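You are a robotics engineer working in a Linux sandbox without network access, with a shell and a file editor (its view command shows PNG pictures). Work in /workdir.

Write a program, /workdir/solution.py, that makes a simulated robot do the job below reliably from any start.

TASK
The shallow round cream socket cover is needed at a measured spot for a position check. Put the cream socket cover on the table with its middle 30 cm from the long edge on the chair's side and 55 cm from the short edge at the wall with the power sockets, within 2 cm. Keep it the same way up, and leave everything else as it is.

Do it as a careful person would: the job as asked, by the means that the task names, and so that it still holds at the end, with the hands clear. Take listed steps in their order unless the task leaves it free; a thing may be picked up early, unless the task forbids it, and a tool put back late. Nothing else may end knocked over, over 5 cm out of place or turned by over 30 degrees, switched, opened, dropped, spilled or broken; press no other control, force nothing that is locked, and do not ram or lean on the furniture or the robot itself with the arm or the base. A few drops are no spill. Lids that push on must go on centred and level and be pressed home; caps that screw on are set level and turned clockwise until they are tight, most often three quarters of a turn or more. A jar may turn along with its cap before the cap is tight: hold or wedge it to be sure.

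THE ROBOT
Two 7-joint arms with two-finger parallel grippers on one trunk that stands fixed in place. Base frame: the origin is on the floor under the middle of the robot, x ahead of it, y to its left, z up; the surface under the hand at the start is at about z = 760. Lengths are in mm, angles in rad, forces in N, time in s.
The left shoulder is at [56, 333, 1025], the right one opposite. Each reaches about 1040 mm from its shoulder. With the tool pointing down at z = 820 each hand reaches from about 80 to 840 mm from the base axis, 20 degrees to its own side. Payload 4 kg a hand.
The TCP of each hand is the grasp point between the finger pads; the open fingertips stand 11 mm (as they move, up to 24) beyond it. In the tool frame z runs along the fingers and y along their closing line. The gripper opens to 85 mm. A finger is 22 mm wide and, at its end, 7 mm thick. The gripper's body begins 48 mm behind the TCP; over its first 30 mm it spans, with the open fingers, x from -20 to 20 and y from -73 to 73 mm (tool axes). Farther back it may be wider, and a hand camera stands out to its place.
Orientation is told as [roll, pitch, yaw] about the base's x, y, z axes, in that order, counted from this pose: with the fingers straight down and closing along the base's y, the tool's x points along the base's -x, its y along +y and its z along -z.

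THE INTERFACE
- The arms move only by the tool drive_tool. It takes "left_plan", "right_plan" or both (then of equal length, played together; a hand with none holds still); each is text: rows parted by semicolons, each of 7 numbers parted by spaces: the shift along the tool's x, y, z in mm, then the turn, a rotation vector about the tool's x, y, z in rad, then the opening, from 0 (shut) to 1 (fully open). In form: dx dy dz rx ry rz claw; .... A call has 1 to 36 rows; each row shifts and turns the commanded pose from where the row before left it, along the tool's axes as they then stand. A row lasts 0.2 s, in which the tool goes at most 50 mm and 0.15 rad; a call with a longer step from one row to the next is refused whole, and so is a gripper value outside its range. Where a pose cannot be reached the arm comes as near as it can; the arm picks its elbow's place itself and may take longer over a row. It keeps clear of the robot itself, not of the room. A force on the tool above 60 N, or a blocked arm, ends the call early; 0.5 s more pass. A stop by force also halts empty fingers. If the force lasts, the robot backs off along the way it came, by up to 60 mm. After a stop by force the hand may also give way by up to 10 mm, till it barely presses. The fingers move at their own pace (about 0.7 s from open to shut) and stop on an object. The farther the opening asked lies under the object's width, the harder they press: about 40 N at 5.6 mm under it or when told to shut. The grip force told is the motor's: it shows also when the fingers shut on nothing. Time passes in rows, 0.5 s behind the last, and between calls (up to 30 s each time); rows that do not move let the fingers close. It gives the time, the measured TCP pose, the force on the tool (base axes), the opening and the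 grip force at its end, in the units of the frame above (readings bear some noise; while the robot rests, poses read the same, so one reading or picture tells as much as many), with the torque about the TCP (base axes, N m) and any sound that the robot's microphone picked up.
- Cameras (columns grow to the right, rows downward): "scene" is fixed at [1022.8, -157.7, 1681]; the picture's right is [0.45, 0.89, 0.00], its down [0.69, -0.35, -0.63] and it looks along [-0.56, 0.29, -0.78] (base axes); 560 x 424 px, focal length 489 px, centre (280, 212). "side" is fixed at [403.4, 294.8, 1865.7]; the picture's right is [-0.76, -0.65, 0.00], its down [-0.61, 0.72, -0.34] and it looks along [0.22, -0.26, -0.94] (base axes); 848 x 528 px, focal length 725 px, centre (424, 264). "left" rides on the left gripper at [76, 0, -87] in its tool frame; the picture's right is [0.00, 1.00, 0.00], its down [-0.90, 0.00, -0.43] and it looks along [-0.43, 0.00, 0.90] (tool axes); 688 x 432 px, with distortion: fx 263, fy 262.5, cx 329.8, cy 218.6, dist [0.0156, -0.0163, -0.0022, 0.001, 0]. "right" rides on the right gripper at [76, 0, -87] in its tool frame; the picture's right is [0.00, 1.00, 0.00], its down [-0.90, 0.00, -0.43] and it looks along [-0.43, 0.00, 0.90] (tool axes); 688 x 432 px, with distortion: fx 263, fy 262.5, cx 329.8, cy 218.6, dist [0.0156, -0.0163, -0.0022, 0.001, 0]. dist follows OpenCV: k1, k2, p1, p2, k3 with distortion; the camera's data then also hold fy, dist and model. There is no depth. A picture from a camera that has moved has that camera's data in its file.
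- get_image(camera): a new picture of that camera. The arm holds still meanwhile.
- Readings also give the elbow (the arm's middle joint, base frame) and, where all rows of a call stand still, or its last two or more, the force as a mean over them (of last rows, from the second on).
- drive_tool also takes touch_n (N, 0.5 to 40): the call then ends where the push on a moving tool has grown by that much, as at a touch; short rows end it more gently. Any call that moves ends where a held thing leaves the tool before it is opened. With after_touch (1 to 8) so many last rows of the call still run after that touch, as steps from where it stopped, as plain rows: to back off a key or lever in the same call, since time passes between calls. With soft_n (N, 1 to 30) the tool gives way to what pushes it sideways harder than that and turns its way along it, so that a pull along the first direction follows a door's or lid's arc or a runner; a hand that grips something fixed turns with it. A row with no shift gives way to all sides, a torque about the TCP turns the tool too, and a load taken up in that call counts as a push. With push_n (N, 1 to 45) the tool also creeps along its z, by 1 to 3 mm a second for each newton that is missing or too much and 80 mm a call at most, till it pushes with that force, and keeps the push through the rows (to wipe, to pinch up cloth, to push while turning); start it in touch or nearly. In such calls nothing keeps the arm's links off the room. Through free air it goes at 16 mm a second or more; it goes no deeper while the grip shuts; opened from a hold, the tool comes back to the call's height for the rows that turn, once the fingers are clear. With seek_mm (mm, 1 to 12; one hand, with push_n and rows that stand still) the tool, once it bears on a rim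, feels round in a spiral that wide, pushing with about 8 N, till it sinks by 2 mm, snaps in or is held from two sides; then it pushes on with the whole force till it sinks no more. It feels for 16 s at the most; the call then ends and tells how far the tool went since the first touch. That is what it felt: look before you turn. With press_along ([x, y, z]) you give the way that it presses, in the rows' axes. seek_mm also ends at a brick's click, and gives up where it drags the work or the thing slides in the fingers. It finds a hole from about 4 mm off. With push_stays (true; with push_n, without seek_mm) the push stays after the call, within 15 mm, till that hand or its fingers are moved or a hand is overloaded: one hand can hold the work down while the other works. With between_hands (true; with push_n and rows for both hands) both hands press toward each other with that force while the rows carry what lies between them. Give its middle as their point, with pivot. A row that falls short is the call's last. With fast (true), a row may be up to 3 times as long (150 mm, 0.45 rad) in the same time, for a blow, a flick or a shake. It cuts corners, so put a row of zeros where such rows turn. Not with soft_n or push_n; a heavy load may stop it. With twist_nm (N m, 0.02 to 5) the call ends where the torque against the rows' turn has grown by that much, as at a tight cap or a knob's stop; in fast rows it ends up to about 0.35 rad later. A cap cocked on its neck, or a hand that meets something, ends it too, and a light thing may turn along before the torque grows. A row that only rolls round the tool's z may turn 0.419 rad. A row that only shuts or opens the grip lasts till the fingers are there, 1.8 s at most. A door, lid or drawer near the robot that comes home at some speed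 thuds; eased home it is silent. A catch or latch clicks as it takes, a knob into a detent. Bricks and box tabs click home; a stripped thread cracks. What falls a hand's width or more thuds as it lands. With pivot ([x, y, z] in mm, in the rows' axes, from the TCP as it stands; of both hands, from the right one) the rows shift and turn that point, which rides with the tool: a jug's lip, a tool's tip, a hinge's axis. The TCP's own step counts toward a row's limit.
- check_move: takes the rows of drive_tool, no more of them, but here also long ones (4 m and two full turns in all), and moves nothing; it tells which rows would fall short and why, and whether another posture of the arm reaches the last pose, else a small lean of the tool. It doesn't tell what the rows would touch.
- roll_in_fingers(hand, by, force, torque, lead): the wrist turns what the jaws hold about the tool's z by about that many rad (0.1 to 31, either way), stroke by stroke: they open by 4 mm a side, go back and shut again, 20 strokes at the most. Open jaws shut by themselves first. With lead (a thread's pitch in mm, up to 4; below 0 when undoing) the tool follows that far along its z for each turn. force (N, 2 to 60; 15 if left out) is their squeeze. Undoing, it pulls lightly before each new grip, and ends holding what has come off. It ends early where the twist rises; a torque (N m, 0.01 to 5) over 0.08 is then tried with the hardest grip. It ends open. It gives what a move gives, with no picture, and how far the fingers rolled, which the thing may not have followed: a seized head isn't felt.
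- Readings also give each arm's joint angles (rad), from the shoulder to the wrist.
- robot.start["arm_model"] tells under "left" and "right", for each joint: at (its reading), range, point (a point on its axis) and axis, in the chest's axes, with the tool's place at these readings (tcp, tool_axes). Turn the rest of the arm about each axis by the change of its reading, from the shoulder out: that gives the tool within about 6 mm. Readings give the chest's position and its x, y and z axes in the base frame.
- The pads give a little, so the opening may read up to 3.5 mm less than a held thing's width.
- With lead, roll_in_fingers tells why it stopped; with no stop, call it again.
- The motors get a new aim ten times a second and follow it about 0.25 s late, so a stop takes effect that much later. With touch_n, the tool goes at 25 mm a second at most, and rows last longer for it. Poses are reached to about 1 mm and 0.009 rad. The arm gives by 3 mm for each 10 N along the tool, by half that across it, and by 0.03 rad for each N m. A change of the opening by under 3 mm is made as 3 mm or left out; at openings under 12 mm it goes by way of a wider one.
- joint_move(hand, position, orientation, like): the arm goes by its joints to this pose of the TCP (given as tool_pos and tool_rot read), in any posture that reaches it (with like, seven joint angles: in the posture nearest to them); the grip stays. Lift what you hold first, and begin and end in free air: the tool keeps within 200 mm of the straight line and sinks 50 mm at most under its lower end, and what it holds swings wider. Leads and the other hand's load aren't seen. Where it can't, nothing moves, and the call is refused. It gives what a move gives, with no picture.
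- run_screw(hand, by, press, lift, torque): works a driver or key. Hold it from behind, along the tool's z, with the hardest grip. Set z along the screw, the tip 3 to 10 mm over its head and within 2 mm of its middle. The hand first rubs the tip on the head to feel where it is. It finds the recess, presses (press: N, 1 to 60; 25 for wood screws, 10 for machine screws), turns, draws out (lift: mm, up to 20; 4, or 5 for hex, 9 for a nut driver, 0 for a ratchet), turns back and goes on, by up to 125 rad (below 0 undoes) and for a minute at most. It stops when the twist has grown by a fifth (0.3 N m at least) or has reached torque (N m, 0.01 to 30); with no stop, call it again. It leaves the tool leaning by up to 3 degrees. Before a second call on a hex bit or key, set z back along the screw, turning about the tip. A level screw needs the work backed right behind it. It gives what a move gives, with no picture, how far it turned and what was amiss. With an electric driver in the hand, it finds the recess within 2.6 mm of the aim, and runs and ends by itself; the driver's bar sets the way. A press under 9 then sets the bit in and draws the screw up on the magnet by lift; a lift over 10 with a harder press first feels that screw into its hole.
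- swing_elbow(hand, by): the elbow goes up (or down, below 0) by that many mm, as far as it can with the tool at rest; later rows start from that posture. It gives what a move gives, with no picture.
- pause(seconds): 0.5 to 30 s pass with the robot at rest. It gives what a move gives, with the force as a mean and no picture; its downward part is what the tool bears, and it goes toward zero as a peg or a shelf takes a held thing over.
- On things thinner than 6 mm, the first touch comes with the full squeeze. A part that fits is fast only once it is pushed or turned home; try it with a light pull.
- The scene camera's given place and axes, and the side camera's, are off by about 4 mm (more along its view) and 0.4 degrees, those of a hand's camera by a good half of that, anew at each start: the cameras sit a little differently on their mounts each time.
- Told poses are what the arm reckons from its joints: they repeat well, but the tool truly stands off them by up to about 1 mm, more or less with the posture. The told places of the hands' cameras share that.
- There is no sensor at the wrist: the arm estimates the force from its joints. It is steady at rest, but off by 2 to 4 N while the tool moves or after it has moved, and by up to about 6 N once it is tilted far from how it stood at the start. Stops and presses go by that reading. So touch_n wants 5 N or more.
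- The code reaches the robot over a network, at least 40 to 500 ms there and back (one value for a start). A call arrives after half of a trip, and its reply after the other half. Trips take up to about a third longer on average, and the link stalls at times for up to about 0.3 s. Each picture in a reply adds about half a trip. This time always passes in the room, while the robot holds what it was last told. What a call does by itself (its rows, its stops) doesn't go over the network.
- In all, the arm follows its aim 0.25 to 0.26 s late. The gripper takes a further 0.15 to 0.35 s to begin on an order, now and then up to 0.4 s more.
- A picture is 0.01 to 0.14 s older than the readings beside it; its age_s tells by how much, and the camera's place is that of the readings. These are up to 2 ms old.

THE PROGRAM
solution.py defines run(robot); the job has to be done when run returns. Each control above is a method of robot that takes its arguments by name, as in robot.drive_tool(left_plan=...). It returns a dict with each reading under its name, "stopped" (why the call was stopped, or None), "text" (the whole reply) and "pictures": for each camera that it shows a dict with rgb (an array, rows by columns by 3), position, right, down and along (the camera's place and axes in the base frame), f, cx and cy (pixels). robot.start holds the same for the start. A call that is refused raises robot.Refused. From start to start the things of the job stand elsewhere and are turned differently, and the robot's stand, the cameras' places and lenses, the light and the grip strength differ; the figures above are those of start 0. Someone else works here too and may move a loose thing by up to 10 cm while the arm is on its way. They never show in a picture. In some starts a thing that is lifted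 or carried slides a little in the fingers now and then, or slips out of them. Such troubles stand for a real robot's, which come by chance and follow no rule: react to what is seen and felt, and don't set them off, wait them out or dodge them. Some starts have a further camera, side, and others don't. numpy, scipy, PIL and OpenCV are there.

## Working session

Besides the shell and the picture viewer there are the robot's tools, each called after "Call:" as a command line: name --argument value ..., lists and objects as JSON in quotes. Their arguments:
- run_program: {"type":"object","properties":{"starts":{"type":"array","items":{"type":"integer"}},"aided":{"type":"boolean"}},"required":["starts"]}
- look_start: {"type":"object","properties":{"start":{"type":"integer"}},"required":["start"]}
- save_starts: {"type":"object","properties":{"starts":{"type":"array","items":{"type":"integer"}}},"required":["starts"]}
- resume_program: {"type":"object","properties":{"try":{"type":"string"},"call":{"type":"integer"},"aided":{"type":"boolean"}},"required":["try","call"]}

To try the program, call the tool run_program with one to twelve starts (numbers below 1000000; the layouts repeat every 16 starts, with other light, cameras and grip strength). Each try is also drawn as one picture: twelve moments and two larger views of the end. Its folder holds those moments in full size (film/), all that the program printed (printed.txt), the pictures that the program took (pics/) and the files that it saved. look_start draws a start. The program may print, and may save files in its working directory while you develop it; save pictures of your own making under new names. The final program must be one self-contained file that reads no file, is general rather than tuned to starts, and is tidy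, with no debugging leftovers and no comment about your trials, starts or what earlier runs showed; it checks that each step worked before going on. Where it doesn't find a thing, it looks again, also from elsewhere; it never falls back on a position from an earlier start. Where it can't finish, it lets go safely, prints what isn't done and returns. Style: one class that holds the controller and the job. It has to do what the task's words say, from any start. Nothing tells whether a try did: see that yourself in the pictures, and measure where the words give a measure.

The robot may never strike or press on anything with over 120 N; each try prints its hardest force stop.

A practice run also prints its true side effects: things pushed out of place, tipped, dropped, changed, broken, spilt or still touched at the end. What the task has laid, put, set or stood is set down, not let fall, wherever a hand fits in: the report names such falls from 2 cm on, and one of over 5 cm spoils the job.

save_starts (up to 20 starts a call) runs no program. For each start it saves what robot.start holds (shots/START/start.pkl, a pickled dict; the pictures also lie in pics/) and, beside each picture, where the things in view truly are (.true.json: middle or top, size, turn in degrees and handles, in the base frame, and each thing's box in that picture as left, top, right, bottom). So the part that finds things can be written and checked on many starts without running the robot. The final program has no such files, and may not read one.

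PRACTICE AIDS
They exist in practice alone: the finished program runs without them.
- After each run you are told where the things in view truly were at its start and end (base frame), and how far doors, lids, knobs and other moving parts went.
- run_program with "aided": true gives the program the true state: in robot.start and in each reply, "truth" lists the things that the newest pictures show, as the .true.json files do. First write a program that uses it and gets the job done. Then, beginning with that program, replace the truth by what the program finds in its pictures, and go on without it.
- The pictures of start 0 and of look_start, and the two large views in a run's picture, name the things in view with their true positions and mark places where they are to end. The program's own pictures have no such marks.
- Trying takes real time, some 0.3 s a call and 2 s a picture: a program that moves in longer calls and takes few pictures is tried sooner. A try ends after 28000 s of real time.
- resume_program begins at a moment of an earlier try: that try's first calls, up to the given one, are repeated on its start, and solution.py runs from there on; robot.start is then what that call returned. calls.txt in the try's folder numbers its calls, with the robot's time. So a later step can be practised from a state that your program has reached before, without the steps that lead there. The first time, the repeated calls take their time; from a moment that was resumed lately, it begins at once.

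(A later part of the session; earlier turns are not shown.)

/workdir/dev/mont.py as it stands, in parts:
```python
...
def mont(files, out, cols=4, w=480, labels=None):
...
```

Call:
run_program --starts '[18,19,20,21,23,24,25,27,28,29,30,31]'

```text
start 18: the program ran to its end; ended at 128 s after 95 calls; force stops 0; side effects: none; picture: runs/008_start18/film.png
truly, at the start (base frame, mm): 
truly, at the end (base frame, mm): socket cover middle [757.0, -280.0, 775.0], turned -65.0 degrees; oak table top [918.0, 20.0, 760.0], turned 0.0 degrees; amber light bulb middle [592.0, -452.0, 787.0], turned 90.0 degrees; clear light bulb middle [592.0, -518.0, 787.0], turned 90.0 degrees; spare bulb tray middle [590.0, -485.0, 775.0], turned 0.0 degrees; black connector middle [632.0, -252.0, 817.0], turned to -0.0 degrees (shut -70.0, open 70.0); magnifying glass middle [620.0, 555.0, 769.0], turned 165.0 degrees; black connector lead second wire bend middle [639.0, -205.0, 824.0], turned to -0.0 degrees (shut -70.0, open 70.0); blackened light bulb middle [825.0, -503.0, 856.0], turned 90.0 degrees; black connector lead first wire bend middle [643.0, -172.0, 826.0], turned to -0.0 degrees (shut -70.0, open 70.0); blue connector middle [647.0, -157.0, 836.0], turned to -0.0 degrees (shut -70.0, open 70.0); test lamp switch middle [830.0, -433.0, 804.0], turned to -22.0 degrees (shut -22.0, open 22.0); long-lead lamp holder middle [645.0, -161.0, 793.0], turned 15.0 degrees; sleeve lamp holder middle [610.0, -141.0, 793.0], turned 88.0 degrees; blue connector lead first wire bend middle [660.0, -126.0, 828.0], turned to -0.0 degrees (shut -70.0, open 70.0); ceiling canopy middle [645.0, 160.0, 782.0], turned 146.0 degrees
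truly, parts that move: black connector turns from -70 (shut) to 70 (open) degrees: -0 at the start, -0 to -0 on the way, -0 at the end; black connector lead second wire bend turns from -70 (shut) to 70 (open) degrees: -0 at the start, -0 to -0 on the way, -0 at the end; black connector lead first wire bend turns from -70 (shut) to 70 (open) degrees: -0 at the start, -0 to -0 on the way, -0 at the end; blue connector turns from -70 (shut) to 70 (open) degrees: -0 at the start, -0 to -0 on the way, -0 at the end; test lamp switch turns from -22 (shut) to 22 (open) degrees: -22 at the start, -22 to -22 on the way, -22 at the end; blue connector lead first wire bend turns from -70 (shut) to 70 (open) degrees: -0 at the start, -0 to -0 on the way, -0 at the end; lot one bulb carton flap turns from 0 (shut) to 170 (open) degrees: 0 at the start, 0 to 0 on the way, 0 at the end; lot two bulb carton flap turns from 0 (shut) to 170 (open) degrees: 0 at the start, 0 to 0 on the way, 0 at the end
Table corner [ 459. -828.], goal [ 760. -278.], cover [797. 230.].
The left hand takes the cover to [550. 221.].
The cover is not where it was.
The cover is at [767. 291.].
The left hand takes the cover to [553. 227.].
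The carry ended early: stopped in row 9 (left hand): the held thing left the tool; the commanded pose is now the measured one
The cover slipped out.
The cover is at [637. 288.].
The left hand takes the cover to [ 526. -173.].
The cover is at [ 526. -174.].
The right hand takes the cover to [ 760. -278.].
Done: the cover stands 300 mm from the long edge and 548 mm from the short edge.

start 19: the program ran to its end; ended at 111 s after 70 calls; force stops 0; side effects: none; picture: runs/008_start19/film.png
truly, at the start (base frame, mm): 
truly, at the end (base frame, mm): socket cover middle [706.0, -229.0, 775.0], turned -51.0 degrees; oak table top [868.0, 70.0, 760.0], turned 0.0 degrees; clear light bulb middle [542.0, -468.0, 787.0], turned 90.0 degrees; amber light bulb middle [542.0, -402.0, 787.0], turned 90.0 degrees; spare bulb tray middle [540.0, -435.0, 775.0], turned 0.0 degrees; blackened light bulb middle [775.0, -453.0, 856.0], turned 90.0 degrees; magnifying glass middle [570.0, 605.0, 769.0], turned 165.0 degrees; black connector middle [582.0, -202.0, 817.0], turned to -0.0 degrees (shut -70.0, open 70.0); test lamp plug middle [620.0, -763.0, 894.0], turned -180.0 degrees; ceiling canopy middle [595.0, 210.0, 782.0], turned 146.0 degrees; test lamp switch middle [780.0, -383.0, 804.0], turned to -22.0 degrees (shut -22.0, open 22.0); black connector lead second wire bend middle [589.0, -155.0, 824.0], turned to -0.0 degrees (shut -70.0, open 70.0); test lamp cord middle [667.0, -635.0, 778.0]; test lamp middle [775.0, -425.0, 795.0], turned 90.0 degrees; brass lamp holder cap middle [625.0, 168.0, 804.0], turned 35.0 degrees; black connector lead first wire bend middle [593.0, -122.0, 826.0], turned to -0.0 degrees (shut -70.0,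 open 70.0)
truly, parts that move: black connector turns from -70 (shut) to 70 (open) degrees: -0 at the start, -0 to -0 on the way, -0 at the end; test lamp switch turns from -22 (shut) to 22 (open) degrees: -22 at the start, -22 to -22 on the way, -22 at the end; black connector lead second wire bend turns from -70 (shut) to 70 (open) degrees: -0 at the start, -0 to -0 on the way, -0 at the end; black connector lead first wire bend turns from -70 (shut) to 70 (open) degrees: -0 at the start, -0 to -0 on the way, -0 at the end; lot one bulb carton flap turns from 0 (shut) to 170 (open) degrees: 0 at the start, 0 to 0 on the way, 0 at the end; lot two bulb carton flap turns from 0 (shut) to 170 (open) degrees: 0 at the start, 0 to 0 on the way, 0 at the end; blue connector turns from -70 (shut) to 70 (open) degrees: -0 at the start, -0 to -0 on the way, -0 at the end; blue connector lead first wire bend turns from -70 (shut) to 70 (open) degrees: -0 at the start, -0 to -0 on the way, -0 at the end
Table corner [ 406. -775.], goal [ 707. -226.], cover [813. 270.].
The left hand takes the cover to [480. 205.].
The cover is at [483. 205.].
The right hand takes the cover to [ 707. -226.].
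Done: the cover stands 297 mm from the long edge and 547 mm from the short edge.

start 20: the program ran to its end; ended at 115 s after 85 calls; force stops 0; side effects: none; picture: runs/008_start20/film.png
truly, at the start (base frame, mm): 
truly, at the end (base frame, mm): socket cover middle [759.0, -232.0, 775.0], turned -84.0 degrees; oak table top [918.0, 70.0, 760.0], turned 0.0 degrees; clear light bulb middle [592.0, -468.0, 787.0], turned 90.0 degrees; amber light bulb middle [592.0, -402.0, 787.0], turned 90.0 degrees; spare bulb tray middle [590.0, -435.0, 775.0], turned 0.0 degrees; magnifying glass middle [620.0, 605.0, 769.0], turned 165.0 degrees; blackened light bulb middle [825.0, -453.0, 856.0], turned 90.0 degrees; black connector middle [632.0, -202.0, 817.0], turned to -0.0 degrees (shut -70.0, open 70.0); test lamp plug middle [670.0, -763.0, 894.0], turned -180.0 degrees; ceiling canopy middle [645.0, 210.0, 782.0], turned 146.0 degrees; black connector lead second wire bend middle [639.0, -155.0, 824.0], turned to -0.0 degrees (shut -70.0, open 70.0); test lamp cord middle [717.0, -635.0, 778.0]; brass lamp holder cap middle [675.0, 168.0, 804.0], turned 35.0 degrees; test lamp switch middle [830.0, -383.0, 804.0], turned to -22.0 degrees (shut -22.0, open 22.0); bell lamp holder cap middle [623.0, 133.0, 804.0], turned 50.0 degrees; black connector lead first wire bend middle [643.0, -122.0, 826.0], turned to -0.0 degrees (shut -70.0, open 70.0)
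truly, parts that move: black connector turns from -70 (shut) to 70 (open) degrees: -0 at the start, -0 to -0 on the way, -0 at the end; black connector lead second wire bend turns from -70 (shut) to 70 (open) degrees: -0 at the start, -0 to -0 on the way, -0 at the end; test lamp switch turns from -22 (shut) to 22 (open) degrees: -22 at the start, -22 to -22 on the way, -22 at the end; black connector lead first wire bend turns from -70 (shut) to 70 (open) degrees: -0 at the start, -0 to -0 on the way, -0 at the end; blue connector turns from -70 (shut) to 70 (open) degrees: -0 at the start, -0 to -0 on the way, -0 at the end; lot one bulb carton flap turns from 0 (shut) to 170 (open) degrees: 0 at the start, 0 to 0 on the way, 0 at the end; lot two bulb carton flap turns from 0 (shut) to 170 (open) degrees: 0 at the start, 0 to 0 on the way, 0 at the end; blue connector lead first wire bend turns from -70 (shut) to 70 (open) degrees: -0 at the start, -0 to -0 on the way, -0 at the end
Table corner [ 459. -781.], goal [ 759. -231.], cover [795. 263.].
The left hand takes the cover to [ 546. -232.].
The carry ended early: stopped in row 11 (left hand): the held thing left the tool; the commanded pose is now the measured one
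The cover slipped out.
The cover is at [657. 338.].
The left hand takes the cover to [ 533. -158.].
The cover is at [ 533. -157.].
The right hand takes the cover to [ 759. -231.].
Done: the cover stands 301 mm from the long edge and 549 mm from the short edge.

start 21: the program ran to its end; ended at 101 s after 69 calls; force stops 0; side effects: none; picture: runs/008_start21/film.png
truly, at the start (base frame, mm): 
truly, at the end (base frame, mm): socket cover middle [658.0, -228.0, 775.0], turned 157.0 degrees; oak table top [818.0, 70.0, 760.0], turned 0.0 degrees; clear light bulb middle [492.0, -468.0, 787.0], turned 90.0 degrees; amber light bulb middle [492.0, -402.0, 787.0], turned 90.0 degrees; blackened light bulb middle [725.0, -453.0, 856.0], turned 90.0 degrees; spare bulb tray middle [490.0, -435.0, 775.0], turned 0.0 degrees; test lamp switch middle [730.0, -383.0, 804.0], turned to -22.0 degrees (shut -22.0, open 22.0); black connector middle [532.0, -202.0, 817.0], turned to -0.0 degrees (shut -70.0, open 70.0); magnifying glass middle [520.0, 605.0, 769.0], turned 165.0 degrees; test lamp middle [725.0, -425.0, 795.0], turned 90.0 degrees; test lamp plug middle [570.0, -763.0, 894.0], turned -180.0 degrees; test lamp cord middle [617.0, -635.0, 778.0]; ceiling canopy middle [545.0, 210.0, 782.0], turned 146.0 degrees; black connector lead second wire bend middle [539.0, -155.0, 824.0], turned to -0.0 degrees (shut -70.0, open 70.0); brass lamp holder cap middle [575.0, 168.0, 804.0], turned 35.0 degrees; black connector lead first wire bend middle [543.0, -122.0, 826.0], turned to -0.0 degrees (shut -70.0, open 70.0)
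truly, parts that move: test lamp switch turns from -22 (shut) to 22 (open) degrees: -22 at the start, -22 to -22 on the way, -22 at the end; black connector turns from -70 (shut) to 70 (open) degrees: -0 at the start, -0 to -0 on the way, -0 at the end; black connector lead second wire bend turns from -70 (shut) to 70 (open) degrees: -0 at the start, -0 to -0 on the way, -0 at the end; black connector lead first wire bend turns from -70 (shut) to 70 (open) degrees: -0 at the start, -0 to -0 on the way, -0 at the end; lot one bulb carton flap turns from 0 (shut) to 170 (open) degrees: 0 at the start, 0 to 0 on the way, 0 at the end; lot two bulb carton flap turns from 0 (shut) to 170 (open) degrees: 0 at the start, 0 to 0 on the way, 0 at the end; blue connector turns from -70 (shut) to 70 (open) degrees: -0 at the start, -0 to -0 on the way, -0 at the end; blue connector lead first wire bend turns from -70 (shut) to 70 (open) degrees: -0 at the start, -0 to -0 on the way, -0 at the end
Table corner [ 358. -778.], goal [ 659. -229.], cover [645. 238.].
The left hand takes the cover to [439. 234.].
The cover is at [440. 234.].
The right hand takes the cover to [ 659. -229.].
Done: the cover stands 300 mm from the long edge and 549 mm from the short edge.

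start 23: the program ran to its end; ended at 114 s after 69 calls; force stops 0; side effects: none; picture: runs/008_start23/film.png
truly, at the start (base frame, mm): socket cover middle [685.0, 259.0, 775.0], turned -69.0 degrees; oak table top [818.0, 70.0, 760.0], turned 0.0 degrees; ceiling canopy middle [545.0, 210.0, 782.0], turned 146.0 degrees; brass lamp holder cap middle [575.0, 168.0, 804.0], turned 35.0 degrees; brass lamp holder middle [575.0, 168.0, 780.0], turned 35.0 degrees; bell lamp holder cap middle [523.0, 133.0, 804.0], turned 50.0 degrees; brown lamp holder cap middle [572.0, 128.0, 805.0], turned -160.0 degrees; brown lamp holder middle [572.0, 128.0, 780.0], turned -160.0 degrees; bell lamp holder middle [523.0, 133.0, 780.0], turned 50.0 degrees; blue connector middle [547.0, -107.0, 836.0], turned to -0.0 degrees (shut -70.0, open 70.0); socket cover middle [648.0, 150.0, 777.0], turned 0.0 degrees; black connector lead second wire bend middle [539.0, -155.0, 824.0], turned to -0.0 degrees (shut -70.0, open 70.0); domed lamp holder cap middle [568.0, 91.0, 806.0], turned 12.0 degrees; black connector lead first wire bend middle [543.0, -122.0, 826.0], turned to -0.0 degrees (shut -70.0, open 70.0); lot one bulb carton flap middle [715.0, 195.0, 783.0], turned to 0.0 degrees (shut 0.0, open 170.0); black connector middle [532.0, -202.0, 817.0], turned to -0.0 degrees (shut -70.0, open 70.0)
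truly, at the end (base frame, mm): socket cover middle [659.0, -228.0, 775.0], turned -61.0 degrees; oak table top [818.0, 70.0, 760.0], turned 0.0 degrees; clear light bulb middle [492.0, -468.0, 787.0], turned 90.0 degrees; amber light bulb middle [492.0, -402.0, 787.0], turned 90.0 degrees; blackened light bulb middle [725.0, -453.0, 856.0], turned 90.0 degrees; spare bulb tray middle [490.0, -435.0, 775.0], turned 0.0 degrees; test lamp switch middle [730.0, -383.0, 804.0], turned to -22.0 degrees (shut -22.0, open 22.0); black connector middle [532.0, -202.0, 817.0], turned to -0.0 degrees (shut -70.0, open 70.0); magnifying glass middle [520.0, 605.0, 769.0], turned 165.0 degrees; test lamp middle [725.0, -425.0, 795.0], turned 90.0 degrees; test lamp plug middle [570.0, -763.0, 894.0], turned -180.0 degrees; test lamp cord middle [617.0, -635.0, 778.0]; ceiling canopy middle [545.0, 210.0, 782.0], turned 146.0 degrees; black connector lead second wire bend middle [539.0, -155.0, 824.0], turned to -0.0 degrees (shut -70.0, open 70.0); brass lamp holder cap middle [575.0, 168.0, 804.0], turned 35.0 degrees; black connector lead first wire bend middle [543.0, -122.0, 826.0], turned to -0.0 degrees (shut -70.0, open 70.0)
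truly, parts that move: blue connector turns from -70 (shut) to 70 (open) degrees: -0 at the start, -0 to -0 on the way, -0 at the end; black connector lead second wire bend turns from -70 (shut) to 70 (open) degrees: -0 at the start, -0 to -0 on the way, -0 at the end; black connector lead first wire bend turns from -70 (shut) to 70 (open) degrees: -0 at the start, -0 to -0 on the way, -0 at the end; lot one bulb carton flap turns from 0 (shut) to 170 (open) degrees: 0 at the start, 0 to 0 on the way, 0 at the end; black connector turns from -70 (shut) to 70 (open) degrees: -0 at the start, -0 to -0 on the way, -0 at the end; test lamp switch turns from -22 (shut) to 22 (open) degrees: -22 at the start, -22 to -22 on the way, -22 at the end; lot two bulb carton flap turns from 0 (shut) to 170 (open) degrees: 0 at the start, 0 to 0 on the way, 0 at the end; blue connector lead first wire bend turns from -70 (shut) to 70 (open) degrees: -0 at the start, -0 to -0 on the way, -0 at the end
Table corner [ 358. -777.], goal [ 659. -228.], cover [686. 259.].
The left hand takes the cover to [436. 233.].
The cover is at [437. 233.].
The right hand takes the cover to [ 659. -228.].
Done: the cover stands 300 mm from the long edge and 551 mm from the short edge.

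start 24: the program ran to its end; ended at 133 s after 79 calls; force stops 0; side effects: none; picture: runs/008_start24/film.png
truly, at the start (base frame, mm): 
truly, at the end (base frame, mm): socket cover middle [657.0, -230.0, 775.0], turned -104.0 degrees; oak table top [818.0, 70.0, 760.0], turned 0.0 degrees; clear light bulb middle [492.0, -468.0, 787.0], turned 90.0 degrees; amber light bulb middle [492.0, -402.0, 787.0], turned 90.0 degrees; blackened light bulb middle [725.0, -453.0, 856.0], turned 90.0 degrees; spare bulb tray middle [490.0, -435.0, 775.0], turned 0.0 degrees; test lamp switch middle [730.0, -383.0, 804.0], turned to -22.0 degrees (shut -22.0, open 22.0); black connector middle [532.0, -202.0, 817.0], turned to -0.0 degrees (shut -70.0, open 70.0); magnifying glass middle [520.0, 605.0, 769.0], turned 165.0 degrees; test lamp middle [725.0, -425.0, 795.0], turned 90.0 degrees; test lamp plug middle [570.0, -763.0, 894.0], turned -180.0 degrees; test lamp cord middle [617.0, -635.0, 778.0]; ceiling canopy middle [545.0, 210.0, 782.0], turned 146.0 degrees; black connector lead second wire bend middle [539.0, -155.0, 824.0], turned to -0.0 degrees (shut -70.0, open 70.0); brass lamp holder cap middle [575.0, 168.0, 804.0], turned 35.0 degrees; black connector lead first wire bend middle [543.0, -122.0, 826.0], turned to -0.0 degrees (shut -70.0, open 70.0)
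truly, parts that move: test lamp switch turns from -22 (shut) to 22 (open) degrees: -22 at the start, -22 to -22 on the way, -22 at the end; black connector turns from -70 (shut) to 70 (open) degrees: -0 at the start, -0 to -0 on the way, -0 at the end; black connector lead second wire bend turns from -70 (shut) to 70 (open) degrees: -0 at the start, -0 to -0 on the way, -0 at the end; black connector lead first wire bend turns from -70 (shut) to 70 (open) degrees: -0 at the start, -0 to -0 on the way, -0 at the end; lot one bulb carton flap turns from 0 (shut) to 170 (open) degrees: 0 at the start, 0 to 0 on the way, 0 at the end; lot two bulb carton flap turns from 0 (shut) to 170 (open) degrees: 0 at the start, 0 to 0 on the way, 0 at the end; blue connector turns from -70 (shut) to 70 (open) degrees: -0 at the start, -0 to -0 on the way, -0 at the end; blue connector lead first wire bend turns from -70 (shut) to 70 (open) degrees: -0 at the start, -0 to -0 on the way, -0 at the end
Table corner [ 361. -780.], goal [ 660. -230.], cover [720. 285.].
The left hand takes the cover to [437. 231.].
The cover is not where it was.
The cover is at [728. 371.].
The left hand takes the cover to [438. 236.].
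The cover is at [438. 234.].
The right hand takes the cover to [ 660. -230.].
Done: the cover stands 300 mm from the long edge and 549 mm from the short edge.

start 25: the program ran to its end; ended at 113 s after 68 calls; force stops 0; side effects: none; picture: runs/008_start25/film.png
truly, at the start (base frame, mm): 
truly, at the end (base frame, mm): socket cover middle [759.0, -278.0, 775.0], turned -96.0 degrees; oak table top [918.0, 20.0, 760.0], turned 0.0 degrees; amber light bulb middle [592.0, -452.0, 787.0], turned 90.0 degrees; clear light bulb middle [592.0, -518.0, 787.0], turned 90.0 degrees; spare bulb tray middle [590.0, -485.0, 775.0], turned 0.0 degrees; black connector middle [632.0, -252.0, 817.0], turned to -0.0 degrees (shut -70.0, open 70.0); magnifying glass middle [620.0, 555.0, 769.0], turned 165.0 degrees; black connector lead second wire bend middle [639.0, -205.0, 824.0], turned to -0.0 degrees (shut -70.0, open 70.0); blackened light bulb middle [825.0, -503.0, 856.0], turned 90.0 degrees; black connector lead first wire bend middle [643.0, -172.0, 826.0], turned to -0.0 degrees (shut -70.0, open 70.0); blue connector middle [647.0, -157.0, 836.0], turned to -0.0 degrees (shut -70.0, open 70.0); test lamp switch middle [830.0, -433.0, 804.0], turned to -22.0 degrees (shut -22.0, open 22.0); long-lead lamp holder middle [645.0, -161.0, 793.0], turned 15.0 degrees; sleeve lamp holder middle [610.0, -141.0, 793.0], turned 88.0 degrees; ceiling canopy middle [645.0, 160.0, 782.0], turned 146.0 degrees; blue connector lead first wire bend middle [660.0, -126.0, 828.0], turned to -0.0 degrees (shut -70.0, open 70.0)
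truly, parts that move: black connector turns from -70 (shut) to 70 (open) degrees: -0 at the start, -0 to -0 on the way, -0 at the end; black connector lead second wire bend turns from -70 (shut) to 70 (open) degrees: -0 at the start, -0 to -0 on the way, -0 at the end; black connector lead first wire bend turns from -70 (shut) to 70 (open) degrees: -0 at the start, -0 to -0 on the way, -0 at the end; blue connector turns from -70 (shut) to 70 (open) degrees: -0 at the start, -0 to -0 on the way, -0 at the end; test lamp switch turns from -22 (shut) to 22 (open) degrees: -22 at the start, -22 to -22 on the way, -22 at the end; blue connector lead first wire bend turns from -70 (shut) to 70 (open) degrees: -0 at the start, -0 to -0 on the way, -0 at the end; lot one bulb carton flap turns from 0 (shut) to 170 (open) degrees: 0 at the start, 0 to 0 on the way, 0 at the end; lot two bulb carton flap turns from 0 (shut) to 170 (open) degrees: 0 at the start, 0 to 0 on the way, 0 at the end
Table corner [ 453. -828.], goal [ 756. -280.], cover [666. 249.].
The left hand takes the cover to [ 523. -168.].
The cover is at [ 523. -166.].
The right hand takes the cover to [ 756. -280.].
Done: the cover stands 301 mm from the long edge and 551 mm from the short edge.

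start 27: the program ran to its end; ended at 106 s after 68 calls; force stops 0; side effects: none; picture: runs/008_start27/film.png
truly, at the start (base frame, mm): 
truly, at the end (base frame, mm): socket cover middle [659.0, -233.0, 775.0], turned -78.0 degrees; oak table top [818.0, 70.0, 760.0], turned 0.0 degrees; clear light bulb middle [492.0, -468.0, 787.0], turned 90.0 degrees; amber light bulb middle [492.0, -402.0, 787.0], turned 90.0 degrees; blackened light bulb middle [725.0, -453.0, 856.0], turned 90.0 degrees; spare bulb tray middle [490.0, -435.0, 775.0], turned 0.0 degrees; test lamp switch middle [730.0, -383.0, 804.0], turned to -22.0 degrees (shut -22.0, open 22.0); black connector middle [532.0, -202.0, 817.0], turned to -0.0 degrees (shut -70.0, open 70.0); test lamp middle [725.0, -425.0, 795.0], turned 90.0 degrees; test lamp plug middle [570.0, -763.0, 894.0], turned -180.0 degrees; test lamp cord middle [617.0, -635.0, 778.0]; ceiling canopy middle [545.0, 210.0, 782.0], turned 146.0 degrees; black connector lead second wire bend middle [539.0, -155.0, 824.0], turned to -0.0 degrees (shut -70.0, open 70.0); brass lamp holder cap middle [575.0, 168.0, 804.0], turned 35.0 degrees; brass lamp holder middle [575.0, 168.0, 780.0], turned 35.0 degrees; black connector lead first wire bend middle [543.0, -122.0, 826.0], turned to -0.0 degrees (shut -70.0, open 70.0)
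truly, parts that move: test lamp switch turns from -22 (shut) to 22 (open) degrees: -22 at the start, -22 to -22 on the way, -22 at the end; black connector turns from -70 (shut) to 70 (open) degrees: -0 at the start, -0 to -0 on the way, -0 at the end; black connector lead second wire bend turns from -70 (shut) to 70 (open) degrees: -0 at the start, -0 to -0 on the way, -0 at the end; black connector lead first wire bend turns from -70 (shut) to 70 (open) degrees: -0 at the start, -0 to -0 on the way, -0 at the end; lot one bulb carton flap turns from 0 (shut) to 170 (open) degrees: 0 at the start, 0 to 0 on the way, 0 at the end; lot two bulb carton flap turns from 0 (shut) to 170 (open) degrees: 0 at the start, 0 to 0 on the way, 0 at the end; blue connector turns from -70 (shut) to 70 (open) degrees: -0 at the start, -0 to -0 on the way, -0 at the end; blue connector lead first wire bend turns from -70 (shut) to 70 (open) degrees: -0 at the start, -0 to -0 on the way, -0 at the end
Table corner [ 360. -783.], goal [ 660. -233.], cover [662. 247.].
The left hand takes the cover to [437. 227.].
The cover is at [439. 228.].
The right hand takes the cover to [ 660. -233.].
Done: the cover stands 301 mm from the long edge and 551 mm from the short edge.

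start 28: the program ran to its end; ended at 107 s after 79 calls; force stops 0; side effects: none; picture: runs/008_start28/film.png
truly, at the start (base frame, mm): 
truly, at the end (base frame, mm): socket cover middle [759.0, -229.0, 775.0], turned 93.0 degrees; oak table top [918.0, 70.0, 760.0], turned 0.0 degrees; clear light bulb middle [592.0, -468.0, 787.0], turned 90.0 degrees; amber light bulb middle [592.0, -402.0, 787.0], turned 90.0 degrees; spare bulb tray middle [590.0, -435.0, 775.0], turned 0.0 degrees; magnifying glass middle [620.0, 605.0, 769.0], turned 165.0 degrees; blackened light bulb middle [825.0, -453.0, 856.0], turned 90.0 degrees; black connector middle [632.0, -202.0, 817.0], turned to -0.0 degrees (shut -70.0, open 70.0); test lamp plug middle [670.0, -763.0, 894.0], turned -180.0 degrees; ceiling canopy middle [645.0, 210.0, 782.0], turned 146.0 degrees; black connector lead second wire bend middle [639.0, -155.0, 824.0], turned to -0.0 degrees (shut -70.0, open 70.0); test lamp cord middle [717.0, -635.0, 778.0]; test lamp switch middle [830.0, -383.0, 804.0], turned to -22.0 degrees (shut -22.0, open 22.0); brass lamp holder cap middle [675.0, 168.0, 804.0], turned 35.0 degrees; black connector lead first wire bend middle [643.0, -122.0, 826.0], turned to -0.0 degrees (shut -70.0, open 70.0); bell lamp holder cap middle [623.0, 133.0, 804.0], turned 50.0 degrees
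truly, parts that move: black connector turns from -70 (shut) to 70 (open) degrees: -0 at the start, -0 to -0 on the way, -0 at the end; black connector lead second wire bend turns from -70 (shut) to 70 (open) degrees: -0 at the start, -0 to -0 on the way, -0 at the end; test lamp switch turns from -22 (shut) to 22 (open) degrees: -22 at the start, -22 to -22 on the way, -22 at the end; black connector lead first wire bend turns from -70 (shut) to 70 (open) degrees: -0 at the start, -0 to -0 on the way, -0 at the end; lot one bulb carton flap turns from 0 (shut) to 170 (open) degrees: 0 at the start, 0 to 0 on the way, 0 at the end; lot two bulb carton flap turns from 0 (shut) to 170 (open) degrees: 0 at the start, 0 to 0 on the way, 0 at the end; blue connector turns from -70 (shut) to 70 (open) degrees: -0 at the start, -0 to -0 on the way, -0 at the end; blue connector lead first wire bend turns from -70 (shut) to 70 (open) degrees: -0 at the start, -0 to -0 on the way, -0 at the end
Table corner [ 462. -778.], goal [ 761. -228.], cover [836. 252.].
The left hand takes the cover to [537. 226.].
The cover is not where it was.
The cover is at [770. 309.].
The left hand takes the cover to [538. 238.].
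The cover is at [541. 239.].
The right hand takes the cover to [ 761. -228.].
Done: the cover stands 300 mm from the long edge and 552 mm from the short edge.

start 29: the program ran to its end; ended at 140 s after 84 calls; force stops 0; side effects: none; picture: runs/008_start29/film.png
truly, at the start (base frame, mm): socket cover middle [634.0, 262.0, 775.0], turned 109.0 degrees; oak table top [818.0, 70.0, 760.0], turned 0.0 degrees; black connector middle [532.0, -202.0, 817.0], turned to -0.0 degrees (shut -70.0, open 70.0); black connector lead second wire bend middle [539.0, -155.0, 824.0], turned to -0.0 degrees (shut -70.0, open 70.0); black connector lead first wire bend middle [543.0, -122.0, 826.0], turned to -0.0 degrees (shut -70.0, open 70.0); blue connector middle [547.0, -107.0, 836.0], turned to -0.0 degrees (shut -70.0, open 70.0); amber light bulb middle [492.0, -402.0, 787.0], turned 90.0 degrees; ceiling canopy middle [545.0, 210.0, 782.0], turned 146.0 degrees; long-lead lamp holder middle [545.0, -111.0, 793.0], turned 15.0 degrees; bell lamp holder cap middle [523.0, 133.0, 804.0], turned 50.0 degrees; brass lamp holder cap middle [575.0, 168.0, 804.0], turned 35.0 degrees; blue connector lead first wire bend middle [560.0, -76.0, 828.0], turned to -0.0 degrees (shut -70.0, open 70.0); blackened light bulb middle [725.0, -453.0, 856.0], turned 90.0 degrees; test lamp switch middle [730.0, -383.0, 804.0], turned to -22.0 degrees (shut -22.0, open 22.0); brown lamp holder cap middle [572.0, 128.0, 805.0], turned -160.0 degrees; spare bulb tray middle [490.0, -435.0, 775.0], turned 0.0 degrees
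truly, at the end (base frame, mm): socket cover middle [659.0, -231.0, 775.0], turned 50.0 degrees; oak table top [818.0, 70.0, 760.0], turned 0.0 degrees; clear light bulb middle [492.0, -468.0, 787.0], turned 90.0 degrees; amber light bulb middle [492.0, -402.0, 787.0], turned 90.0 degrees; blackened light bulb middle [725.0, -453.0, 856.0], turned 90.0 degrees; spare bulb tray middle [490.0, -435.0, 775.0], turned 0.0 degrees; test lamp switch middle [730.0, -383.0, 804.0], turned to -22.0 degrees (shut -22.0, open 22.0); black connector middle [532.0, -202.0, 817.0], turned to -0.0 degrees (shut -70.0, open 70.0); magnifying glass middle [520.0, 605.0, 769.0], turned 165.0 degrees; test lamp middle [725.0, -425.0, 795.0], turned 90.0 degrees; test lamp plug middle [570.0, -763.0, 894.0], turned -180.0 degrees; test lamp cord middle [617.0, -635.0, 778.0]; ceiling canopy middle [545.0, 210.0, 782.0], turned 146.0 degrees; black connector lead second wire bend middle [539.0, -155.0, 824.0], turned to -0.0 degrees (shut -70.0, open 70.0); brass lamp holder cap middle [575.0, 168.0, 804.0], turned 35.0 degrees; brass lamp holder middle [575.0, 168.0, 780.0], turned 35.0 degrees
truly, parts that move: black connector turns from -70 (shut) to 70 (open) degrees: -0 at the start, -0 to -0 on the way, -0 at the end; black connector lead second wire bend turns from -70 (shut) to 70 (open) degrees: -0 at the start, -0 to -0 on the way, -0 at the end; black connector lead first wire bend turns from -70 (shut) to 70 (open) degrees: -0 at the start, -0 to -0 on the way, -0 at the end; blue connector turns from -70 (shut) to 70 (open) degrees: -0 at the start, -0 to -0 on the way, -0 at the end; blue connector lead first wire bend turns from -70 (shut) to 70 (open) degrees: -0 at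 the start, -0 to -0 on the way, -0 at the end; test lamp switch turns from -22 (shut) to 22 (open) degrees: -22 at the start, -22 to -22 on the way, -22 at the end; lot one bulb carton flap turns from 0 (shut) to 170 (open) degrees: 0 at the start, 0 to 0 on the way, 0 at the end; lot two bulb carton flap turns from 0 (shut) to 170 (open) degrees: 0 at the start, 0 to 0 on the way, 0 at the end
Table corner [ 359. -779.], goal [ 660. -230.], cover [637. 264.].
The left hand takes the cover to [440. 240.].
The cover is at [440. 241.].
The right hand takes the cover to [ 660. -230.].
The carry ended early: stopped in row 1 (right hand): the held thing left the tool; the commanded pose is now the measured one
The cover slipped out.
The cover is at [434. 253.].
The right hand takes the cover to [ 660. -230.].
Done: the cover stands 299 mm from the long edge and 551 mm from the short edge.

start 30: the program ran to its end; ended at 112 s after 79 calls; force stops 0; side effects: none; picture: runs/008_start30/film.png
truly, at the start (base frame, mm): 
truly, at the end (base frame, mm): socket cover middle [709.0, -274.0, 775.0], turned 160.0 degrees; oak table top [868.0, 20.0, 760.0], turned 0.0 degrees; amber light bulb middle [542.0, -452.0, 787.0], turned 90.0 degrees; clear light bulb middle [542.0, -518.0, 787.0], turned 90.0 degrees; spare bulb tray middle [540.0, -485.0, 775.0], turned 0.0 degrees; black connector middle [582.0, -252.0, 817.0], turned to -0.0 degrees (shut -70.0, open 70.0); magnifying glass middle [570.0, 555.0, 769.0], turned 165.0 degrees; blackened light bulb middle [775.0, -503.0, 856.0], turned 90.0 degrees; black connector lead second wire bend middle [589.0, -205.0, 824.0], turned to -0.0 degrees (shut -70.0, open 70.0); black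 connector lead first wire bend middle [593.0, -172.0, 826.0], turned to -0.0 degrees (shut -70.0, open 70.0); test lamp switch middle [780.0, -433.0, 804.0], turned to -22.0 degrees (shut -22.0, open 22.0); blue connector middle [597.0, -157.0, 836.0], turned to -0.0 degrees (shut -70.0, open 70.0); test lamp middle [775.0, -475.0, 795.0], turned 90.0 degrees; long-lead lamp holder middle [595.0, -161.0, 793.0], turned 15.0 degrees; ceiling canopy middle [595.0, 160.0, 782.0], turned 146.0 degrees; blue connector lead first wire bend middle [610.0, -126.0, 828.0], turned to -0.0 degrees (shut -70.0, open 70.0)
truly, parts that move: black connector turns from -70 (shut) to 70 (open) degrees: -0 at the start, -0 to -0 on the way, -0 at the end; black connector lead second wire bend turns from -70 (shut) to 70 (open) degrees: -0 at the start, -0 to -0 on the way, -0 at the end; black connector lead first wire bend turns from -70 (shut) to 70 (open) degrees: -0 at the start, -0 to -0 on the way, -0 at the end; test lamp switch turns from -22 (shut) to 22 (open) degrees: -22 at the start, -22 to -22 on the way, -22 at the end; blue connector turns from -70 (shut) to 70 (open) degrees: -0 at the start, -0 to -0 on the way, -0 at the end; blue connector lead first wire bend turns from -70 (shut) to 70 (open) degrees: -0 at the start, -0 to -0 on the way, -0 at the end; lot one bulb carton flap turns from 0 (shut) to 170 (open) degrees: 0 at the start, 0 to 0 on the way, 0 at the end; lot two bulb carton flap turns from 0 (shut) to 170 (open) degrees: 0 at the start, 0 to 0 on the way, 0 at the end
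Table corner [ 408. -826.], goal [ 708. -275.], cover [729. 206.].
The left hand takes the cover to [485. 193.].
The cover is not where it was.
The cover is at [824. 193.].
The left hand takes the cover to [490. 210.].
The cover is at [489. 209.].
The right hand takes the cover to [ 708. -275.].
Done: the cover stands 300 mm from the long edge and 553 mm from the short edge.

start 31: the program ran to its end; ended at 172 s after 95 calls; force stops 0; side effects: none; picture: runs/008_start31/film.png
truly, at the start (base frame, mm): 
truly, at the end (base frame, mm): socket cover middle [656.0, -176.0, 775.0], turned -68.0 degrees; oak table top [818.0, 120.0, 760.0], turned 0.0 degrees; clear light bulb middle [492.0, -418.0, 787.0], turned 90.0 degrees; blackened light bulb middle [725.0, -403.0, 856.0], turned 90.0 degrees; amber light bulb middle [492.0, -352.0, 787.0], turned 90.0 degrees; spare bulb tray middle [490.0, -385.0, 775.0], turned 0.0 degrees; test lamp plug middle [570.0, -713.0, 894.0], turned -180.0 degrees; ceiling canopy middle [545.0, 260.0, 782.0], turned 146.0 degrees; test lamp cord middle [617.0, -585.0, 778.0]; brass lamp holder cap middle [575.0, 218.0, 804.0], turned 35.0 degrees; test lamp switch middle [730.0, -333.0, 804.0], turned to -22.0 degrees (shut -22.0, open 22.0); test lamp middle [725.0, -375.0, 795.0], turned 90.0 degrees; brass lamp holder middle [575.0, 218.0, 780.0], turned 35.0 degrees; bell lamp holder cap middle [523.0, 183.0, 804.0], turned 50.0 degrees; brown lamp holder cap middle [572.0, 178.0, 805.0], turned -160.0 degrees; magnifying glass middle [520.0, 655.0, 769.0], turned 165.0 degrees
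truly, parts that move: test lamp switch turns from -22 (shut) to 22 (open) degrees: -22 at the start, -22 to -22 on the way, -22 at the end; black connector turns from -70 (shut) to 70 (open) degrees: -0 at the start, -0 to -0 on the way, -0 at the end; lot one bulb carton flap turns from 0 (shut) to 170 (open) degrees: 0 at the start, 0 to 0 on the way, 0 at the end; lot two bulb carton flap turns from 0 (shut) to 170 (open) degrees: 0 at the start, 0 to 0 on the way, 0 at the end; black connector lead second wire bend turns from -70 (shut) to 70 (open) degrees: -0 at the start, -0 to -0 on the way, -0 at the end; black connector lead first wire bend turns from -70 (shut) to 70 (open) degrees: -0 at the start, -0 to -0 on the way, -0 at the end; blue connector turns from -70 (shut) to 70 (open) degrees: -0 at the start, -0 to -0 on the way, -0 at the end; blue connector lead first wire bend turns from -70 (shut) to 70 (open) degrees: -0 at the start, -0 to -0 on the way, -0 at the end
Table corner [ 362. -726.], goal [ 660. -174.], cover [686. 299.].
The left hand takes the cover to [ 442. -147.].
The carry ended early: stopped in row 2 (left hand): the held thing left the tool; the commanded pose is now the measured one
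The cover slipped out.
The cover is at [691. 300.].
The left hand takes the cover to [432. 248.].
The carry ended early: stopped in row 1 (left hand): the held thing left the tool; the commanded pose is now the measured one
The cover slipped out.
The cover is at [696. 298.].
The left hand takes the cover to [ 442. -146.].
The carry ended early: stopped in row 27 (left hand): the held thing left the tool; the commanded pose is now the measured one
The cover slipped out.
The cover is at [414. 119.].
The right hand takes the cover to [ 660. -174.].
Done: the cover stands 299 mm from the long edge and 551 mm from the short edge.
```

```bash
cd /workdir/runs && for s in 18 20 29 31; do echo "=== $s"; grep -E 'lean|claw 0.0|left the tool|slipped|cover is at|touch_n.: 6' -A0 008_start$s/log.txt | grep -v '^--' | sed -E 's/ q \[.*elbow \[[^]]*\]//; s/the commanded pose.*//' | cut -c1-210; done; echo; grep -A9 'claw 0.0' 008_start31/log.txt | head -24 | sed -E 's/ q \[.*elbow \[[^]]*\]//' | cut -c1-200
```

```text
=== 18
   lean 10.0 headings [-15. -15. -15. -15. -15. -15.] top 803.5
The cover is at [767. 291.].
   lean 10.0 headings [-7. -7. -7. -7. -7.] top 803.5
   [65.6] left claw 0.0 pos [767.0, 291.2, 787.3] w 55.7 F [0.6, -0.9, 3.2]  
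   [69.0] left drive err [55.3 55.4 -0.8] 0.2deg pos [607.8, 282.6, 814.8] w 5.8 F [2.2, -0.9, 0.2] stopped in row 9 (left hand): the held thing left the tool; 
The carry ended early: stopped in row 9 (left hand): the held thing left the tool; 
The cover slipped out.
The cover is at [637. 288.].
   lean 0.0 headings [-22. -22. -22. -22. -22. -22. -22. -22. -22.] top 803.5
   [82.5] left claw 0.0 pos [638.2, 287.7, 788.4] w 54.1 F [0.7, -0.8, 4.8]  
   [92.0] left drive{'touch_n': 6} err [ 0.2 -0.7  6.6] 0.1deg pos [525.7, -173.8, 789.1] w 54.1 F [1.3, -0.5, 1.8] stopped in row 1 (left hand): the force on the tool changed by as much as was asked; 
The cover is at [ 526. -174.].
   lean 10.0 headings [53. 38. 38. 38. 38. 22. 15.] top 803.5
   [112.2] right claw 0.0 pos [526.2, -171.8, 785.6] w 56.3 F [-0.1, 0.0, 1.6]  
   [120.0] right drive{'touch_n': 6} err [1.1 0.3 3.2] 0.2deg pos [760.0, -278.3, 785.8] w 55.7 F [-1.8, 0.7, 5.0]  
=== 20
   lean 10.0 headings [-38. -30. -30. -30. -30. -30. -38. -38. -38. -38. -30. -38. -38. -45.] top 803.5
   [49.8] left claw 0.0 pos [796.5, 263.6, 785.2] w 56.0 F [-0.8, -1.3, -0.5]  
   [53.9] left drive err [ 6.450e+01  5.658e+02 -4.000e-01] 15.1deg pos [609.6, 333.9, 815.2] w 44.5 F [-1.3, 0.3, -1.5] stopped in row 11 (left hand): the held thing left the tool; 
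The carry ended early: stopped in row 11 (left hand): the held thing left the tool; 
The cover slipped out.
The cover is at [657. 338.].
   lean 0.0 headings [-15. -15. -15. -15. -15. -15. -15. -15. -15. -15.] top 803.5
   [68.0] left claw 0.0 pos [660.5, 338.0, 786.1] w 56.0 F [-0.4, 0.7, -1.6]  
   [78.0] left drive{'touch_n': 6} err [ 1.  -0.4 10.7] 0.1deg pos [534.4, -158.3, 793.2] w 53.5 F [-1.3, 0.9, 0.5] stopped in row 1 (left hand): the force on the tool changed by as much as was asked; 
The cover is at [ 533. -157.].
   lean 10.0 headings [45. 30. 30. 30. 22. 22.] top 803.5
   [99.0] right claw 0.0 pos [534.8, -157.3, 786.5] w 56.8 F [-0.1, -0.6, 1.6]  
   [106.2] right drive{'touch_n': 6} err [1.2 0.3 3.5] 0.4deg pos [760.0, -231.1, 786.1] w 56.8 F [0.3, 0.1, 4.7]  
=== 29
   lean 0.0 headings [-7. -7. -7. -7. -7.] top 803.5
   [63.0] left claw 0.0 pos [637.7, 260.8, 786.6] w 55.9 F [-0.9, -2.1, 4.4]  
   [71.1] left drive{'touch_n': 6} err [-0.1  0.3  6.1] 0.1deg pos [440.3, 240.7, 788.6] w 55.1 F [-0.6, -2.0, 2.0] stopped in row 1 (left hand): the force on the tool changed by as much as was asked; 
The cover is at [440. 241.].
   lean 0.0 headings [38. 38. 38. 38. 38. 38. 38. 38. 38. 38. 38. 30. 22.] top 803.5
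   [95.6] right claw 0.0 pos [437.4, 243.4, 787.6] w 55.9 F [-1.2, 1.9, 1.7]  
   [97.8] right drive err [-222.   467.    -0.6] 15.0deg pos [438.3, 237.2, 814.9] w 0.0 F [-1.8, 1.4, -0.5] stopped in row 1 (right hand): the held thing left the tool; 
The carry ended early: stopped in row 1 (right hand): the held thing left the tool; 
The cover slipped out.
The cover is at [434. 253.].
   lean 10.0 headings [68. 45. 45. 45. 45. 45. 45. 45. 38. 38. 38. 38. 22.] top 803.5
   [115.9] right claw 0.0 pos [431.3, 251.5, 786.8] w 55.1 F [-1.7, 0.3, 0.9]  
   [129.9] right drive{'touch_n': 6} err [ 1.  -0.   6.5] 0.3deg pos [660.7, -230.1, 789.1] w 54.4 F [-0.2, -0.8, 0.4] stopped in row 1 (right hand): the force on the tool changed by as much as was asked; 
=== 31
   lean 0.0 headings [ 90.  68.  45.  22.   7.   0.  -7. -22. -30. -30. -30. -30. -30. -38.] top 803.5
   [71.2] left claw 0.0 pos [687.2, 297.0, 786.6] w 55.2 F [1.4, -0.9, 2.8]  
   [72.9] left drive err [-0.1  0.1 -0.7] 0.2deg pos [687.1, 297.1, 814.8] w 43.1 F [1.7, -1.2, 1.5] stopped in row 2 (left hand): the held thing left the tool; 
The carry ended early: stopped in row 2 (left hand): the held thing left the tool; 
The cover slipped out.
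The cover is at [691. 300.].
   lean 0.0 headings [90. 68. 45. 22.  7.  0. -7.] top 803.5
   [93.3] left claw 0.0 pos [690.3, 300.1, 785.6] w 55.2 F [0.4, 0.7, 3.7]  
   [95.7] left drive err [255.5  56.1  -0.6] 95.7deg pos [687.0, 304.1, 814.9] w 0.0 F [0.3, 0.0, 0.6] stopped in row 1 (left hand): the held thing left the tool; 
The carry ended early: stopped in row 1 (left hand): the held thing left the tool; 
The cover slipped out.
The cover is at [696. 298.].
   lean 0.0 headings [ 90.  68.  45.  22.   7.   0.  -7. -15. -30. -30. -30. -30. -30. -38.] top 803.5
   [115.5] left claw 0.0 pos [696.0, 298.9, 786.4] w 55.7 F [1.2, 0.6, 1.2]  
   [123.0] left drive err [-20.1 250.9   1.5] 7.3deg pos [421.6, 105.2, 817.0] w 42.3 F [1.5, 0.1, 2.2] stopped in row 27 (left hand): the held thing left the tool; 
The carry ended early: stopped in row 27 (left hand): the held thing left the tool; 
The cover slipped out.
The cover is at [414. 119.].
   lean 0.0 headings [38. 38. 38. 38. 38. 38. 38. 38. 30. 30.] top 803.5
   [148.5] right claw 0.0 pos [416.5, 119.3, 786.0] w 56.8 F [0.3, 0.4, -0.9]  
   [160.0] right drive{'touch_n': 6} err [-0.1  0.1  3.3] 0.5deg pos [659.9, -174.4, 785.8] w 56.3 F [-0.2, -0.5, -1.5] stopped in row 1 (right hand): the force on the tool changed by as much as was asked; 

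   [71.2] left claw 0.0 pos [687.2, 297.0, 786.6] w 55.2 F [1.4, -0.9, 2.8]  
   [72.9] left drive err [-0.1  0.1 -0.7] 0.2deg pos [687.1, 297.1, 814.8] w 43.1 F [1.7, -1.2, 1.5] stopped in row 2 (left hand): the held thing left the tool; the commanded pose is now the measured 
The carry ended early: stopped in row 2 (left hand): the held thing left the tool; the commanded pose is now the measured one
The cover slipped out.
   [74.9] left claw 0.88 pos [687.2, 297.1, 814.9] w 75.3 F [1.6, -1.1, 1.4]  
   [76.4] left drive err [-0.5 -0.2  0. ] 0.1deg pos [686.7, 296.9, 863.5] w 75.3 F [1.5, 0.8, 1.5]  
   view 17 ([690.6, 300.2], 1.0)
   [79.4] left drive err [ 0.3 -1.  -1.8] 0.1deg pos [687.0, 295.9, 981.7] w 74.8 F [0.0, -0.3, 2.2]  
The cover is at [691. 300.].
The left hand takes the cover to [432. 248.].
--
   [93.3] left claw 0.0 pos [690.3, 300.1, 785.6] w 55.2 F [0.4, 0.7, 3.7]  
   [94.7] left drive err [ 0.1  0.6 -1. ] 0.2deg pos [690.4, 300.7, 814.5] w 53.5 F [1.0, 0.5, 1.3]  
   [95.7] left drive err [255.5  56.1  -0.6] 95.7deg pos [687.0, 304.1, 814.9] w 0.0 F [0.3, 0.0, 0.6] stopped in row 1 (left hand): the held thing left the tool; the commanded pose is now the measure
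The carry ended early: stopped in row 1 (left hand): the held thing left the tool; the commanded pose is now the measured one
The cover slipped out.
   [97.7] left claw 0.88 pos [687.2, 304.0, 814.7] w 74.8 F [0.6, -0.4, 0.9]  
   [99.0] left drive err [-0.6  0.5 -0.5] 0.1deg pos [686.6, 304.5, 863.0] w 74.8 F [1.5, -0.4, 1.6]  
   view 22 ([696.3, 298.5], 1.0)
   [102.1] left drive err [-0.4 -0.5 -0.4] 0.1deg pos [686.2, 304.0, 983.1] w 74.8 F [1.5, 0.2, 2.7]  
The cover is at [696. 298.].
--
   [115.5] left claw 0.0 pos [696.0, 298.9, 786.4] w 55.7 F [1.2, 0.6, 1.2]  
   [116.9] left drive err [ 0.3  0.4 -0.1] 0.1deg pos [696.3, 299.3, 815.4] w 55.7 F [1.1, 0.6, 0.4]  
```

```bash
cd /workdir/dev; python3 - <<'E'
import pickle; from mont import mont
v=pickle.load(open('../runs/008_start31/log.pkl','rb'))['views']
mont([p['rgb'][...,::-1].copy() for p in v[12:28]],'o.png',cols=4,w=450,labels=range(13,29))
E
```

```text
(no output)
```

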